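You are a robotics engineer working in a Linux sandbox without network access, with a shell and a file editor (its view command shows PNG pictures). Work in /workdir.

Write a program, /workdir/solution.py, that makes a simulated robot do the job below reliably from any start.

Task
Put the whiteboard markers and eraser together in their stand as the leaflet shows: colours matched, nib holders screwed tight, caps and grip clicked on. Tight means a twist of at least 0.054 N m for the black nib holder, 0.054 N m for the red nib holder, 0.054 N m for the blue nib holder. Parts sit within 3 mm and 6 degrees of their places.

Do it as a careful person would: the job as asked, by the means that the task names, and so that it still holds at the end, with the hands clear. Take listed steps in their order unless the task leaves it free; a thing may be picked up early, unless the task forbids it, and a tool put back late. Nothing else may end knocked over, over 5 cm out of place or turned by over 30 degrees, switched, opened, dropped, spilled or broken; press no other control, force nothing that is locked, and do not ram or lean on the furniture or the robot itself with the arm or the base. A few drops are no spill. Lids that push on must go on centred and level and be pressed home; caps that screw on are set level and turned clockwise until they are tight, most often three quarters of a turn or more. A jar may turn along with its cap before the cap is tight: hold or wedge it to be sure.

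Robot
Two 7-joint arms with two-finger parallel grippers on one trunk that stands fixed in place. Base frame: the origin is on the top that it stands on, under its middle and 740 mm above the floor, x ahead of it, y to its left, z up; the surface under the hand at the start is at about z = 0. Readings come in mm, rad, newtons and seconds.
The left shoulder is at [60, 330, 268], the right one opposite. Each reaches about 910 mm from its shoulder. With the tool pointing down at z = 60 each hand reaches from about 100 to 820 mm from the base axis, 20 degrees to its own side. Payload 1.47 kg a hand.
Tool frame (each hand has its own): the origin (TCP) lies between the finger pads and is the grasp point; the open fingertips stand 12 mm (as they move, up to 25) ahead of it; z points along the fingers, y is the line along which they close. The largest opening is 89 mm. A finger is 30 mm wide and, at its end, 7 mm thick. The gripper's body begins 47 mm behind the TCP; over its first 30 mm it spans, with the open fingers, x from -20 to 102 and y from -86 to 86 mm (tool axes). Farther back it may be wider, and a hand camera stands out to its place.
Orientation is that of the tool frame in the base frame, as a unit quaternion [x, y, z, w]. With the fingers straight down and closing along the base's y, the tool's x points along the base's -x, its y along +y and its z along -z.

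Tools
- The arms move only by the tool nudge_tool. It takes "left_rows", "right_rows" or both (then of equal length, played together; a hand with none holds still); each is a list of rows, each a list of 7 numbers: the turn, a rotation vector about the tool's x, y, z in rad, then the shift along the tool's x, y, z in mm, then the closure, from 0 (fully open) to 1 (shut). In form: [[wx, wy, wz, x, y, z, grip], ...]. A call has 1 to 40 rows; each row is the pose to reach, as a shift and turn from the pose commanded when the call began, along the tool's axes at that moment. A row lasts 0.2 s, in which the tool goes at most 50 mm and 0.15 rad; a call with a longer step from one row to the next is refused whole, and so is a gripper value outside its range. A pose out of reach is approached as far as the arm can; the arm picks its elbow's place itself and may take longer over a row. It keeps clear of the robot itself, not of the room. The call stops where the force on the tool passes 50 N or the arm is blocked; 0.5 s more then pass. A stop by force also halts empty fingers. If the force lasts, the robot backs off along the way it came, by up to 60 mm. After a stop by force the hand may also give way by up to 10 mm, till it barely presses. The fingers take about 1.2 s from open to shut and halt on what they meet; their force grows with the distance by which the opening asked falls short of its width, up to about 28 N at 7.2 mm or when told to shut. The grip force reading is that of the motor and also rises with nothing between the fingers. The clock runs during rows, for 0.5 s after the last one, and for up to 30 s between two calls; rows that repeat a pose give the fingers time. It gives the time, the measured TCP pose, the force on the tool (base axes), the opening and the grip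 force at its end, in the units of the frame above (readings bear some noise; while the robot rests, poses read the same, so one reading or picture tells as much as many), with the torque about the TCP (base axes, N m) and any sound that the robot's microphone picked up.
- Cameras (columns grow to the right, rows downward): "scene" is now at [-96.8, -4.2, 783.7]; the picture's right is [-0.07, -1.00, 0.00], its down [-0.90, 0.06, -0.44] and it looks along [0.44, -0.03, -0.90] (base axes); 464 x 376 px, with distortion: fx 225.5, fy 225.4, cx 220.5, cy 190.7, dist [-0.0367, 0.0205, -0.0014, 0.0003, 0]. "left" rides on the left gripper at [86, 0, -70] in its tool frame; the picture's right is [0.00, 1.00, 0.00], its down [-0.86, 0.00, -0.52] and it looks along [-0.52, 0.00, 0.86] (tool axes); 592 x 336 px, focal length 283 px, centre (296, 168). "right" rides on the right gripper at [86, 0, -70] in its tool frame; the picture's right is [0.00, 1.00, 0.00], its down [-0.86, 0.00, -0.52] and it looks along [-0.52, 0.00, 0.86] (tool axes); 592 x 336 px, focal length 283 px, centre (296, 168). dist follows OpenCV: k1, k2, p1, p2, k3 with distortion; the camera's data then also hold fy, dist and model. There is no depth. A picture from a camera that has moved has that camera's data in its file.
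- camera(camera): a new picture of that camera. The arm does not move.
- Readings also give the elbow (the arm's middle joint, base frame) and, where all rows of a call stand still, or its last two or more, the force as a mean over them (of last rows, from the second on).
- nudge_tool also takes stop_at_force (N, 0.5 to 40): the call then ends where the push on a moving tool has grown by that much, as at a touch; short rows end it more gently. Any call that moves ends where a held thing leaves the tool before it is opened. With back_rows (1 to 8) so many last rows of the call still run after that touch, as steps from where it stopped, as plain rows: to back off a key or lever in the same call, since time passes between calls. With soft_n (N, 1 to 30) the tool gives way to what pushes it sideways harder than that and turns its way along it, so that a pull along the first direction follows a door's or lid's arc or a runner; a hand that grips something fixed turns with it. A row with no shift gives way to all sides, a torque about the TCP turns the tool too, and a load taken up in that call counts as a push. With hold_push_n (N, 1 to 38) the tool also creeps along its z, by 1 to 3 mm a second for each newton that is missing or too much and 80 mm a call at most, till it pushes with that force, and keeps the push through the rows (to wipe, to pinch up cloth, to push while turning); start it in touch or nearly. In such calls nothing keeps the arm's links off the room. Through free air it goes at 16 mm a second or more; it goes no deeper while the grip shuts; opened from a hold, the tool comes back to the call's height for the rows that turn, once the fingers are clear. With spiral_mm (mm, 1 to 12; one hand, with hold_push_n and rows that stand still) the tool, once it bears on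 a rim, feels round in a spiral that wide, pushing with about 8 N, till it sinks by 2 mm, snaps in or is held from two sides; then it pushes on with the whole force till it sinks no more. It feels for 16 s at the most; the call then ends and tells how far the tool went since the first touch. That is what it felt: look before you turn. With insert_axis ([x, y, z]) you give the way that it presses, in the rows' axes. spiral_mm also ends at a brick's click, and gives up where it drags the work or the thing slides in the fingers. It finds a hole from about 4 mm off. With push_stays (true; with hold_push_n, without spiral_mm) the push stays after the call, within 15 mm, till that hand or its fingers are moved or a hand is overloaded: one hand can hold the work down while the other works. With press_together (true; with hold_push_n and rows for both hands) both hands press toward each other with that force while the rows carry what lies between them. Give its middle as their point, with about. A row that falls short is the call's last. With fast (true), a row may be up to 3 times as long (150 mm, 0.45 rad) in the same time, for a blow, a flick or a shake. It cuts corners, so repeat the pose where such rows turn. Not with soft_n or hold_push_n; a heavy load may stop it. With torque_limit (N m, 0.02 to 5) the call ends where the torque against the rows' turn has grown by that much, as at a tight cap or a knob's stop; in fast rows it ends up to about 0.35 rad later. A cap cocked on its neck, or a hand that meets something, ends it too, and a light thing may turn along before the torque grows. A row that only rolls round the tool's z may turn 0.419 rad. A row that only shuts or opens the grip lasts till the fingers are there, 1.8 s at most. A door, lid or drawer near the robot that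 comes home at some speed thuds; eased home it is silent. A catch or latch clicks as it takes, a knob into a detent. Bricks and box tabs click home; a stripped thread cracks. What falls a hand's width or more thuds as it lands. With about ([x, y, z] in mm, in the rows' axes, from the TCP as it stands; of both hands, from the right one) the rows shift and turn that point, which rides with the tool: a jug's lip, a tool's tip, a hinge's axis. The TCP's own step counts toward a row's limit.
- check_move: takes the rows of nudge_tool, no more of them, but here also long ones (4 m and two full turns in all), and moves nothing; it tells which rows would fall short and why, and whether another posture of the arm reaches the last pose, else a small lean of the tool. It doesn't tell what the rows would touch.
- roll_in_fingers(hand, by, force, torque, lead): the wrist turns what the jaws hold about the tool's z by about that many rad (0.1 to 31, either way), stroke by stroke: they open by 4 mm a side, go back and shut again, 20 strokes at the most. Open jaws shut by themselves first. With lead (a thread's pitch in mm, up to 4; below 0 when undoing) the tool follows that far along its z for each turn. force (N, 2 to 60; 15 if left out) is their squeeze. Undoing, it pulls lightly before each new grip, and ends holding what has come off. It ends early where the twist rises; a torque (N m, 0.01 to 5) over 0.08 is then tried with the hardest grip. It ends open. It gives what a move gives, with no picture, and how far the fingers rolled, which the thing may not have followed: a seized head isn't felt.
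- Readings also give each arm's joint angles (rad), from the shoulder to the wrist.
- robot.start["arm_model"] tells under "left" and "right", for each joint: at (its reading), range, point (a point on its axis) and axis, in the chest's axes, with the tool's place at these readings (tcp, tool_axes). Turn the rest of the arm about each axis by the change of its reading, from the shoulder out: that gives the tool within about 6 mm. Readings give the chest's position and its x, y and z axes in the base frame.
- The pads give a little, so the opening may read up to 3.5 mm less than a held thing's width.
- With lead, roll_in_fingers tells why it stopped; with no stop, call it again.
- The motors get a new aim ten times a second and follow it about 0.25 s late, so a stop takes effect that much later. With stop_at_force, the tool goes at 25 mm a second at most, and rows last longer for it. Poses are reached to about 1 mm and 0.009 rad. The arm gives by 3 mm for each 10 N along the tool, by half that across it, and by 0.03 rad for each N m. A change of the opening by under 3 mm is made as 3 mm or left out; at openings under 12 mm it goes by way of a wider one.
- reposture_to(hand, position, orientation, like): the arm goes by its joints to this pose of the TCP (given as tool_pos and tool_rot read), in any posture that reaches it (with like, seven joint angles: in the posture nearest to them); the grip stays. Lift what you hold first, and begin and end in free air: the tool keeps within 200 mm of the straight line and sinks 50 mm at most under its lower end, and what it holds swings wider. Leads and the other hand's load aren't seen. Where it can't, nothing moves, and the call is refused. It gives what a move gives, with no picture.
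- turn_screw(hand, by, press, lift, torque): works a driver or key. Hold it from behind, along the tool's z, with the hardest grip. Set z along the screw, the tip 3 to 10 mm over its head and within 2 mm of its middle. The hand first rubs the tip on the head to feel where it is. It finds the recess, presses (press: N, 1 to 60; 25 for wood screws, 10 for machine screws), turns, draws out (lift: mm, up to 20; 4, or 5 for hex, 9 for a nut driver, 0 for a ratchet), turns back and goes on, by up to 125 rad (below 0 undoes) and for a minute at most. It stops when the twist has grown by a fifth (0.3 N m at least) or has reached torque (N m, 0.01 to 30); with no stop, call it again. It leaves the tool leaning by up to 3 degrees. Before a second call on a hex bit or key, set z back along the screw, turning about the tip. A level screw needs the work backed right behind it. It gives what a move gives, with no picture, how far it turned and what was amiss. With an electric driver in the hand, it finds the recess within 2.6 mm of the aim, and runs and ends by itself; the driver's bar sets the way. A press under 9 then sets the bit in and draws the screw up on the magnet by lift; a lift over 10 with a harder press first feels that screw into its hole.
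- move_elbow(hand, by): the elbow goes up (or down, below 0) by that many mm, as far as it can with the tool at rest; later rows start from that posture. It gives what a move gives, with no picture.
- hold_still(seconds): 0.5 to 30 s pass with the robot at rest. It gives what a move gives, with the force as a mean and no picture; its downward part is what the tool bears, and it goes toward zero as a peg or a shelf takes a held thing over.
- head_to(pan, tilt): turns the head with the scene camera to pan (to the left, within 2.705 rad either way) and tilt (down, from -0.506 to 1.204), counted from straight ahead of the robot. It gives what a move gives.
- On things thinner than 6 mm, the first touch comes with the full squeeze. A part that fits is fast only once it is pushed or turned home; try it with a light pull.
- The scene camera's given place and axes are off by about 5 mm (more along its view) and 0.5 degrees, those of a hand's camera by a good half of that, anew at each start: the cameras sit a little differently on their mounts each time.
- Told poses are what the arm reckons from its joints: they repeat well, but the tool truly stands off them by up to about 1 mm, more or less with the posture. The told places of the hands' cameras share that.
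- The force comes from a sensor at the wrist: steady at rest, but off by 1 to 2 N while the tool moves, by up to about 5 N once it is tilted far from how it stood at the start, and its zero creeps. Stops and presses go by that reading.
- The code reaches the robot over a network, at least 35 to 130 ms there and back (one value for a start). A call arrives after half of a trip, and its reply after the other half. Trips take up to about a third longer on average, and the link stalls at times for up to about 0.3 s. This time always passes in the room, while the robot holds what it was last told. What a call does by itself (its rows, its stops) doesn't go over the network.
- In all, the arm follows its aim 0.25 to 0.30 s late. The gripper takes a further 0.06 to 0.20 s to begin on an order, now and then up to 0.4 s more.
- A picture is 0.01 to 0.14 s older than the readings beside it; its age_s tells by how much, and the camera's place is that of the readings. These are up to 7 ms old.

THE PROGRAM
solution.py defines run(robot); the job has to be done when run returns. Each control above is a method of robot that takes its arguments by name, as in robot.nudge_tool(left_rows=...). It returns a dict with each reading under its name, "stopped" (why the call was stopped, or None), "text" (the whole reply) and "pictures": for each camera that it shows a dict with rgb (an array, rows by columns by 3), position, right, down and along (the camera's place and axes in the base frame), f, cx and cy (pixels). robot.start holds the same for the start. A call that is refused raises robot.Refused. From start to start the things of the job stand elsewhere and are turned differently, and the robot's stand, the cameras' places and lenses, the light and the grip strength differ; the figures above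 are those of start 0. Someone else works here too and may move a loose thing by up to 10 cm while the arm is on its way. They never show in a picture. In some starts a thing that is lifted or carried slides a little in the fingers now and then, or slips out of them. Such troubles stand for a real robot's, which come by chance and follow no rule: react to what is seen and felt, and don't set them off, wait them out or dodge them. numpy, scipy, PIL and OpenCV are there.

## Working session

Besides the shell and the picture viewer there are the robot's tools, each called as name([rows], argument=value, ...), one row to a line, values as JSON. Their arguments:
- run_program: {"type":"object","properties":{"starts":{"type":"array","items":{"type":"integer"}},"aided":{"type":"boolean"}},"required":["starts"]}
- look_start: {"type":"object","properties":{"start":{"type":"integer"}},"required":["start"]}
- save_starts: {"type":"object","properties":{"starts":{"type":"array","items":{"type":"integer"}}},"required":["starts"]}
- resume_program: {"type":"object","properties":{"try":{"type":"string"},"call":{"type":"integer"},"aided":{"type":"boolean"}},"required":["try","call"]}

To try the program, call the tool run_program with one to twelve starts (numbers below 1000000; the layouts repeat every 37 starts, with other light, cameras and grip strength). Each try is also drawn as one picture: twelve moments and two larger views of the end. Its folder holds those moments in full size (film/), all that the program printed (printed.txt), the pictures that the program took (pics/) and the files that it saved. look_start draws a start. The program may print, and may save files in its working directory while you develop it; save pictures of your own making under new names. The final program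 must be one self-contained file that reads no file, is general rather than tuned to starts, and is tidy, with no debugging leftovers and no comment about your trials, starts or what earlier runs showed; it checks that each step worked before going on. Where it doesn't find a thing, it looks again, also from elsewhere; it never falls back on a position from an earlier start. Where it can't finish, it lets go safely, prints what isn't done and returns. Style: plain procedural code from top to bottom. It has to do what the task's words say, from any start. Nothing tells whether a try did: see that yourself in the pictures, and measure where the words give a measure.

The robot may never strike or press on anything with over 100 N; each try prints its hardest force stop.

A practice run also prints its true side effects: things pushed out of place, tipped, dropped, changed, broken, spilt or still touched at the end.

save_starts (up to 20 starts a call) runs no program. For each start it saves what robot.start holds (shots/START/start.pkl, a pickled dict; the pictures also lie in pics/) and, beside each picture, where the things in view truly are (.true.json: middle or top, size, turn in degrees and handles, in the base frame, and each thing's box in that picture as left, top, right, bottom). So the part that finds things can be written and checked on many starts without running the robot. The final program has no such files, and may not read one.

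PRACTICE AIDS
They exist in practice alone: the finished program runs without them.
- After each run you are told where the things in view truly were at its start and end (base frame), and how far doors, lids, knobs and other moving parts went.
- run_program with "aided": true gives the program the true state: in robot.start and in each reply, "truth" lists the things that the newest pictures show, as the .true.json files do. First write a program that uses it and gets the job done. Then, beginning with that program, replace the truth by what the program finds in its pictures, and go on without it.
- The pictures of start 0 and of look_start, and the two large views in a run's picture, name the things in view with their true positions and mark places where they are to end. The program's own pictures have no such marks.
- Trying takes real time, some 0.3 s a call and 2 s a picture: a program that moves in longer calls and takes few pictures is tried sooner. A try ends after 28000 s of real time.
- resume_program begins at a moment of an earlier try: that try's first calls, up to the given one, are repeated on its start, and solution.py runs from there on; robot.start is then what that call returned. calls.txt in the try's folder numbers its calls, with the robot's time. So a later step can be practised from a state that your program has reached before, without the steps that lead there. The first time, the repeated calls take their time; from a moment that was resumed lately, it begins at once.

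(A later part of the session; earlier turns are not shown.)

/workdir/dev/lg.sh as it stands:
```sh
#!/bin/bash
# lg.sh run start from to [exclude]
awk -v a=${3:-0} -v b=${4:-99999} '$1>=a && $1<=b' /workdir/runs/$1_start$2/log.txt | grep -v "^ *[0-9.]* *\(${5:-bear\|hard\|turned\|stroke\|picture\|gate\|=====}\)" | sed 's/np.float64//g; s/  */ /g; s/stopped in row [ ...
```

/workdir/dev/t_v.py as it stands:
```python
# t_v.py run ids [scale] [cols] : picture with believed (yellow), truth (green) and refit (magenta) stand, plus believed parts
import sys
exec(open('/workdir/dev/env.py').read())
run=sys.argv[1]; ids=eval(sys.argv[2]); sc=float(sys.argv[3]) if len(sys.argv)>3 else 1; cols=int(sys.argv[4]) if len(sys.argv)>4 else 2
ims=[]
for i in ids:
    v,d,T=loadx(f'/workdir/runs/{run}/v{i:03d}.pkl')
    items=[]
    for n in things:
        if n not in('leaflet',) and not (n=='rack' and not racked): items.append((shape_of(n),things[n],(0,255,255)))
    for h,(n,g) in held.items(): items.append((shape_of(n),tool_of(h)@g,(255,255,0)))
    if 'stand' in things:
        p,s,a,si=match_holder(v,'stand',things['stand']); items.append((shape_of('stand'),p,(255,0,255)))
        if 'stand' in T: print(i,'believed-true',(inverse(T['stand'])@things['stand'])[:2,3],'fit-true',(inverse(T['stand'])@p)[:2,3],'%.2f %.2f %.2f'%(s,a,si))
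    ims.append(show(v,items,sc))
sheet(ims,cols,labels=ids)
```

```bash
cd /workdir; W=130 dev/lg.sh 048 371 150 390 'bear\|follow\|hard\|turned\|stroke\|calib\|shown\|plan\|hollow\|bare' | grep -v "noted [br]" | awk '{k=$2 $3; if(k!=p) print; p=k}' | head -50; W=130 dev/lg.sh 048 376 160 300 'bear\|follow\|hard\|turned\|stroke\|calib\|shown\|plan\|hollow\|bare' | grep -v "noted [br]" | head -12
```

```text
 155.3 gripped grip left 44.0 [-0.65 0.02 0.03] [ 0. -0.1 0.6]
 160.7 DROP grip 0 [ 158.95 -145.46 98.83]
 162.1 find 1 grip spot [ 225. -100. 10.] doubt 1708
 164.7 picture 19 left
 164.7 noted grip ? r 297 oriented [-0. -0. -1.]
 164.7 TRUE []
 173.3 picture 20 left
 173.3 moved blue cap [ 9.02 -250.13 10.5 ] [ 11.27 -216.44 10.5 ]
 177.0 picture 21 left
 184.3 gripped blue cap left 20.8 [ 0.39 -0.11 -0.5 ] [-0.1 0.1 0.4]
 191.6 picture 22 left
 200.1 laid blue cap [305.5 -20.66 10.5 ]
 207.2 picture 23 left
 215.5 gripped red cap left 20.4 [ 0.11 -0.39 0.3 ] [ 0. -0.9 1.6]
 223.5 picture 24 left
 223.5 TRUE []
 232.4 laid red cap [248.04 36.55 10.5 ]
 249.4 picture 25 right
 257.4 gripped red nib holder right 20.4 [ 0.02 -0.33 0.25] [0. 0.6 0.4]
 266.3 picture 26 right
 274.7 laid red nib holder [ 307.25 -113. 14.79]
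 290.4 picture 27 left
 290.4 moved black nib holder [177.32 -38.5 14.79] [167.84 -38.82 -0. ]
 290.4 find 1 grip spot [ 50. -150. 10.] doubt 1710
 297.1 picture 28 left
 297.1 noted grip ? r 267 oriented [-0. -0. -1.]
 297.1 TRUE []
 297.1 find 1 grip spot [ 50. -150. 10.] doubt 1710
 301.3 picture 29 left
 301.3 noted grip ? r 267 oriented [-0. -0. -1.]
 301.3 TRUE []
 301.3 find 1 grip spot [ 50. -150. 10.] doubt 1710
 304.1 picture 30 left
 304.1 noted grip ? r 267 oriented [-0. -0. -1.]
 304.1 TRUE []
 304.1 find 1 grip spot [ 50. -150. 10.] doubt 1710
 306.9 picture 31 left
 306.9 noted grip ? r 267 oriented [-0. -0. -1.]
 306.9 TRUE []
 306.9 find 1 grip spot [ 50. -150. 10.] doubt 1715
 309.7 picture 32 left
 309.7 noted grip ? r 267 oriented [-0. -0. -1.]
 309.7 TRUE []
 309.7 find 1 grip spot [ 50. -150. 10.] doubt 1715
 312.7 picture 33 left
 312.7 noted grip ? r 267 oriented [-0. -0. -1.]
 312.7 TRUE []
 312.7 find 1 grip spot [ 50. -150. 10.] doubt 1715
 315.6 picture 34 left
 315.6 noted grip ? r 268 oriented [ 0. 0. -1.]
 167.0 gripped grip right 43.9 [ 0.61 0.25 -0.37] [0. 0.3 0.5]
 170.5 hold grip [-0.9 0.98 4.33] -0 w 43.9 reposture_to
 171.4 hold grip [-1. -0.04 4.13] -0 w 43.9 
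 172.3 hold grip [-0.65 1.02 4.72] -0 w 43.9 
 173.6 hold grip [-0.09 0.11 4.83] -0 w 43.9 
 173.6 DROP grip 0 [157.89 187.93 99.83]
 175.1 find 1 grip spot [ 75. 175. 10.] doubt 1666
 179.7 picture 21 right
 179.7 noted grip ['[-3.4 0.5 -0. ]'] r 354 [-0. 0. 1.]
 179.7 TRUE [([178.0, 240.0, 10.0], 1.0, 0)]
 179.7 find 1 grip spot [125. 250. 10.] doubt 1665
 189.3 picture 22 right
```

```bash
cd /workdir; python3 dev/t_v.py 048_start371 "[19,27,28,29]" 1.0 2 >/dev/null; cp view/a.png view/b.png;  python3 dev/t_v.py 048_start376 "[21,22]" 1.0 2 > /dev/null; python3 -c "
import cv2,numpy as np
cv2.imwrite('/workdir/view/a.png',np.vstack([cv2.imread('/workdir/view/b.png'),cv2.imread('/workdir/view/a.png')]))"
```

```text
(no output)
```

View /workdir/view/a.png

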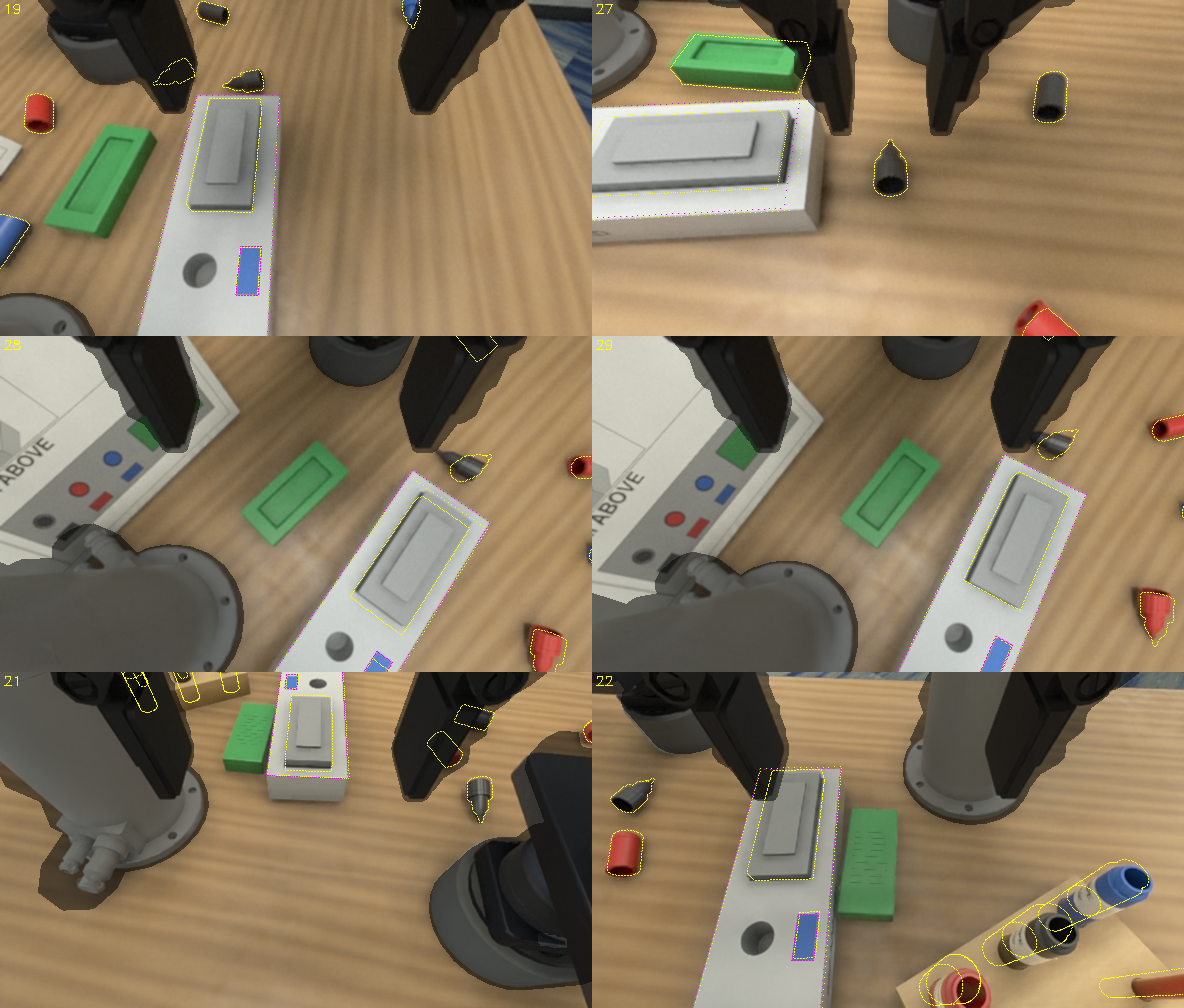

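```bash
cd /workdir; wc -l src/*.py
```

```text
    21 src/05_debug.py
   320 src/10_geometry.py
   131 src/20_clearance.py
   223 src/30_motion.py
   365 src/40_vision.py
   427 src/45_recognition.py
   238 src/50_planning.py
   460 src/60_skills.py
    92 src/70_job.py
  2277 total
```

```bash
cd /workdir; cat src/50_planning.py
```

```text
# --------------------------------------------------------------------------------------- planning
# A plan is (cost, hand, chain of postures, tool poses): the arm travels to the first pose and goes
# on to the others in straight lines.

def easiest(hands, choices, width, skip=(), caution=1.0):
    """The best plan for any of the hands through any of the lists of poses, or None."""
    balls, solids, plans = hand_balls(width), obstacles(skip), []
    for poses in choices:
        if all(hand_room(pose, balls, solids) > 0 for pose in poses[::-1]):
            found = [(reach(hand, poses, balls, solids, caution), hand) for hand in hands]
            plans += [(way[0], hand, way[1], poses) for way, hand in found if way]
    return min(plans, key=lambda plan: plan[0], default=None)


def plan_view(point, away, slants, headings=ALL_ROUND[::2], hands=HANDS, skip=()):
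    """The best plan to see a point from that far off, along a line that nothing crosses."""
    blockers = np.vstack([obstacles(skip, cautious=False), MAST, FEET, *COLUMN.values()])
    choices = []
    for slant, heading in itertools.product(slants, headings):
        line = point - np.linspace(25, away, 30)[:, None] * pointing_down(point, heading, slant)[:3, 2]
        if gaps(line, blockers).min() > 12:
            choices.append([pointing_down(line[-1], heading, slant - CAMERA_TILT) @ inverse(frame(CAMERA))])
    return easiest(hands, choices, FULLY_OPEN)


def finger_corners(tool, name):
    return carry(tool, box((-15, 15), [0], [fingertips(thickness_of(name))]))


def lowered(tool, name, height):
    """The tool pose, moved up or down till the lowest corner of its fingers is at the height."""
    return shift(z=height - finger_corners(tool, name)[:, 2].min()) @ tool


def pinching(name, point, heading, lean, height):
    """A tool pose whose fingers reach down to the height and bear on the part around the point."""
    offset = shift(-np.clip(20 * lean, -15, 15), 0, -fingertips(thickness_of(name)))
    return lowered(pointing_down(point, heading, lean) @ offset, name, height)


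def span_of(name, tool):
    """The opening that lets the fingers of a tool pose pass a part."""
    return 2 * abs(carry(inverse(tool), np.vstack(body_of(name)))[:, 1]).max() + FINGER_GAP


def block_grasps_of(name, foot):
    """The ways to take a block with the fingers ending so far above its bottom.

    One that isn't flat and right way up is taken aslant near an end: a quarter turn of the hand then
    sets it on end, or from there lays it flat.
    """
    pose = things[name]
    leans, spots = (0, -0.2, 0.2, -0.4, 0.4, -0.65, 0.65), (0, -18, 18, -34, 34)
    if not is_upright(pose):
        leans, spots = (-0.8, -0.65, -0.95), (18, 34)
    if abs(pose[2, 0]) < 0.9:
        pose = shift(z=level_of(name)) @ standing(middle_of(name), heading_of(pose[:3, 0]))
    ways = [(3 * abs(lean - leans[0]) + max(lean, 0) + abs(along) / 40,
             [pose @ spin(turn) @ pinching(name, (along, 0, 0), 0, lean, foot) for turn in (0, np.pi)])
            for lean in leans for along in spots]
    return sorted(ways, key=lambda way: way[0])


def grasps_of(name):
    """The ways to take a part, as it rests now, for seating: (penalty, tool poses that hold it alike)."""
    kind, pose = kind_of(name), things[name]
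    if kind in BLOCK:
        return block_grasps_of(name, FINGER_FOOT[kind]) if is_upright(pose) and level_of(name) < 5 else []
    if is_upright(pose):
        height, depth = UPRIGHT_GRASP[kind]
        forms = [(lean, 0, depth) for lean in (0, -0.3, 0.3, -0.6, -0.85, 0.6, 0.85)]
        forms += [(lean, 7 * np.sign(lean), 6) for lean in (-0.6, -0.85, 0.6, 0.85)]  # by the fingers' corner
        return [(1.5 * abs(lean) + max(lean, 0) + abs(aside) / 7,
                 [pointing_down(carry(pose, (0, 0, height)), heading, lean) @ shift(aside, 0, depth - fingertips(thickness_of(name)))
                  for heading in ALL_ROUND]) for lean, aside, depth in forms]
    ways, along = [], np.array([*pose[:2, 2], 0])
    for penalty, turn, lean in LYING_GRASPS:
        tool = pinching(name, pose[:3, 3], heading_of(along) + turn, lean, level_of(name) + TABLE_GAP)
        excess = carry(inverse(pose), finger_corners(tool, name))[:, 2].min() - FINGER_FOOT[kind]
        ways.append((penalty, [shift(*(-excess * along / (along @ along))) @ tool]))
    return ways


def plain_grasps_of(name):
    """The ways to take a part just to move it."""
    kind, pose = kind_of(name), things[name]
    if kind in BLOCK:
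        return block_grasps_of(name, TABLE_GAP + 1)
    if is_upright(pose):
        return grasps_of(name)
    forms = [(0, skew) for skew in (0, -0.25, 0.25, -0.5, 0.5, -0.8, 0.8, -1.1, 1.1, -1.3, 1.3)]
    forms += [(along, 0) for along in (-26, 26) if name in slots]
    ways = [(abs(lean) + 3 * abs(skew) + abs(along) / 100,
             [pinching(name, carry(pose, (0, 0, PROFILE[kind][0][1][0] / 2 + along)), heading_of(pose[:3, 2]) + turn + skew,
                       lean, level_of(name) + TABLE_GAP) for turn in (0, np.pi)])
            for lean in (0, -0.3, 0.3, -0.6, 0.6, 0.72, -0.9, -1.15) for along, skew in forms]
    return sorted([way for way in ways if span_of(name, way[1][0]) < FULLY_OPEN - 4], key=lambda way: way[0])


def seating(name, tool):
    """From the tool pose that has a held part in its seat: the poses to come by, to wait at and to let go."""
    kind = kind_of(name)
    let_go = shift(z=RESTS_HIGH.get(kind, 0)) @ tool
    if kind == "cartridge":
        let_go = lowered(tool, name, ENTRANCE[kind] + 3)
    return [shift(z=ENTRANCE[kind] + above - SEAT[kind]) @ tool for above in (55, WAITS_ABOVE)] + [let_go]


def plan_seating(hand, name, grasp):
    turns = (0, np.pi) if kind_of(name) in BLOCK else ALL_ROUND
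    choices = [seating(name, seat_of(name) @ spin(turn) @ inverse(grasp)) for turn in turns]
    return easiest([hand], choices, thickness_of(name) + FINGER_GAP, [name])


def plan_pick(name, to_seat=True, seatings=None, caution=1.0):
    """The best plan to take a part, if need be so that the same hand can seat it; or None."""
    best, seatings = None, {} if seatings is None else seatings
    for way, (penalty, tools) in enumerate(grasps_of(name) if to_seat else plain_grasps_of(name)):
        approaches = [[[shift(z=HOVER) @ tool, tool] for tool in tools]]
        if name not in racked:
            approaches.append([[tool @ shift(z=-HOVER), tool] for tool in tools])
        for hand, choices in itertools.product(HANDS, approaches):
            limit = (best[0] if best else np.inf) - penalty - 0.3 * (choices is not approaches[0])
            pick = limit > 0.6 and easiest([hand], choices, span_of(name, tools[0]), [name], caution)
            if not pick or pick[0] + 0.3 > limit:
                continue
            if to_seat and (hand, way) not in seatings:
                seatings[hand, way] = plan_seating(hand, name, inverse(pick[3][1]) @ things[name])
            place = seatings[hand, way] if to_seat else pick
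            if place and pick[0] + place[0] < limit:
                best = (penalty + pick[0] + place[0], *pick[1:])
                CHOICE[0] = (round(penalty, 2), round(pick[0], 2), round(place[0], 2))  # dbg
    return best


def plan_move(name):
    """The best plan to take a part just to move it, with less room to spare if need be; or None."""
    return next(filter(None, (plan_pick(name, to_seat=False, caution=caution) for caution in CAUTIONS)), None)


def ways_out(name):
    """Strokes of a fingertip that would free a part, the best first: (start, move), behind the part or on its top."""
    body, middle, ways = np.vstack(body_of(name)), middle_of(name), []
    around = np.vstack([row for other in things if other != name for row in solids_of(other)] + [MAST, FEET])
    axis = heading_of(things[name][:3, 0 if name in BLOCK or is_upright(things[name]) else 2])
    for turn in ALL_ROUND[::3]:
        ahead, aside = rotation_z(axis + turn)[:, :2].T
        spare = [gaps(body + far * ahead, around).min() for far in (0, 15, 30, 60)]
        if min(spare) > spare[0] - 1.5 and spare[-1] > spare[0] + 8 and over_table(middle + 60 * ahead, 40):
            behind = middle + (((body - middle) @ ahead).min() - 20) * ahead + (body[:, 2].min() + 3 - middle[2]) * UP
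            ways += [(spare[-1], behind + offset * aside, 80 * ahead) for offset in (0, -6, 6)]
            if kind_of(name) in BLOCK or not is_upright(things[name]):
                top = middle + (body[:, 2].max() - 4 - middle[2]) * UP
                ways += [(spare[-1] / offset, top + offset * ahead, 45 * ahead) for offset in (3, 8)]
    return [way[1:] for way in sorted(ways, key=lambda way: -way[0])]


def plan_rake(name):
    """The best plan to get a part out of a nook with shut fingers, by pushing it or by rolling it under them."""
    for (start, move), caution in itertools.product(ways_out(name), CAUTIONS[::2]):
        tools = [lowered(pointing_down(start, heading, lean) @ shift(-15 * np.sign(lean), 0, -fingertips(0)), name, start[2])
                 for heading in ALL_ROUND[::2] + chance.random() for lean in (0, -0.35, 0.35, -0.7, 0.7, -1)]
        if start[2] < middle_of(name)[2]:
            tools = [tool for tool in tools if hand_room(tool, hand_balls(0), np.array(solids_of(name))) > 0]
        plan = easiest(HANDS, [[shift(z=35) @ tool, tool, shift(*move) @ tool] for tool in tools], 0, [name], caution)
        if plan:
            return plan
    return None


def table_cells(step):
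    """Points on the table within reach, and how far each is from the things and the robot's feet."""
    xs = np.arange(-1000, 1301, step)
    cells = np.stack(np.meshgrid(xs, xs - 150, [10.0], indexing="ij"), -1).reshape(-1, 3)
    in_reach = np.min([np.linalg.norm((cells - SHOULDER[hand])[:, :2], axis=1) for hand in HANDS], 0) < 850
    cells = cells[in_reach & over_table(cells)]
    solids = np.vstack([row for name in things for row in solids_of(name)] + [MAST, FEET])
    return cells, gaps(cells, solids).min(1)


def laid_pose(hand, point, heading):
    """How a held part can be set down: a round one as it was taken, a block flat or else on end."""
    name, grasp = held[hand]
    if name not in BLOCK:
        return standing(point, heading) if name in taken_upright else lying(name, point, heading)
    return min(ways_to_rest(name, point, heading)[:3], key=lambda pose: max((pose @ inverse(grasp))[2, 2], -0.5))


def plan_laying(hand):
    """The best plan to set a held part down on a free spot from which it can be seated, or None."""
    name, grasp = held[hand]
    cells, spare = table_cells(60)
    for _, _, _, poses in shunned:
        spare = np.minimum(spare, np.linalg.norm((cells - poses[-1][:3, 3])[:, :2], axis=1))
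    cells = cells[(spare > 70) & over_table(cells, 120)]
    cells = cells[np.argsort(np.linalg.norm(cells - MIDDLE, axis=1))]
    best, seatings = None, {}
    for count, cell in enumerate(cells[:60:2]):
        for heading in ALL_ROUND[::3] + chance.random():
            pose = laid_pose(hand, cell, heading)
            tool = shift(z=0.5) @ pose @ inverse(grasp)
            plan = easiest([hand], [[shift(z=HOVER) @ tool, tool]], thickness_of(name) + FINGER_GAP)
            if plan and (not best or plan[0] + 1 < best[0]):
                things[name] = pose
                later = "stand" in things and plan_pick(name, name not in BLOCK or is_upright(pose), seatings)
                del things[name]
                cost = plan[0] + (later[0] if later else 8)
                best = (cost, *plan[1:]) if not best or cost < best[0] else best
        if best and best[0] < 1.6 + 0.25 * count:
            break
    return best


def plan_strokes(name):
    """The best plan to twist a nib holder: above it, then on it from a stroke's start to its end."""
    point = carry(seat_of(name), (0, 0, COLLAR + fingertips(STEM)))
    for caution, stroke in itertools.product(CAUTIONS, (4.1, 2.9, 2.1, 1.3)):
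        choices = [[pointing_down(point + 50 * UP, heading)]
                   + [pointing_down(point, heading - turn) for turn in np.linspace(0, stroke, int(stroke / 0.45) + 2)]
                   + [pointing_down(point + 50 * UP, heading - stroke)] for heading in ALL_ROUND]
        plan = easiest(HANDS, choices, STEM + FINGER_GAP, [name], caution)
        if plan:
            return plan
    return None


def plan_press(name):
    """The best plan to press on the middle of a part with shut fingers."""
    top = carry(seat_of(name), (0, 0, length_of(name)))
    for caution, leans in itertools.product(CAUTIONS, ([0], [-0.3, 0.3])):
        tools = [pointing_down(top, heading, lean) @ shift(-15 * np.sign(lean), 0, -fingertips(0))
                 for heading in ALL_ROUND for lean in leans]
        plan = easiest(HANDS, [[shift(z=45) @ tool, tool] for tool in tools], 0, [name, RESTS_ON[name]], caution)
        if plan:
            return plan
    return None
```

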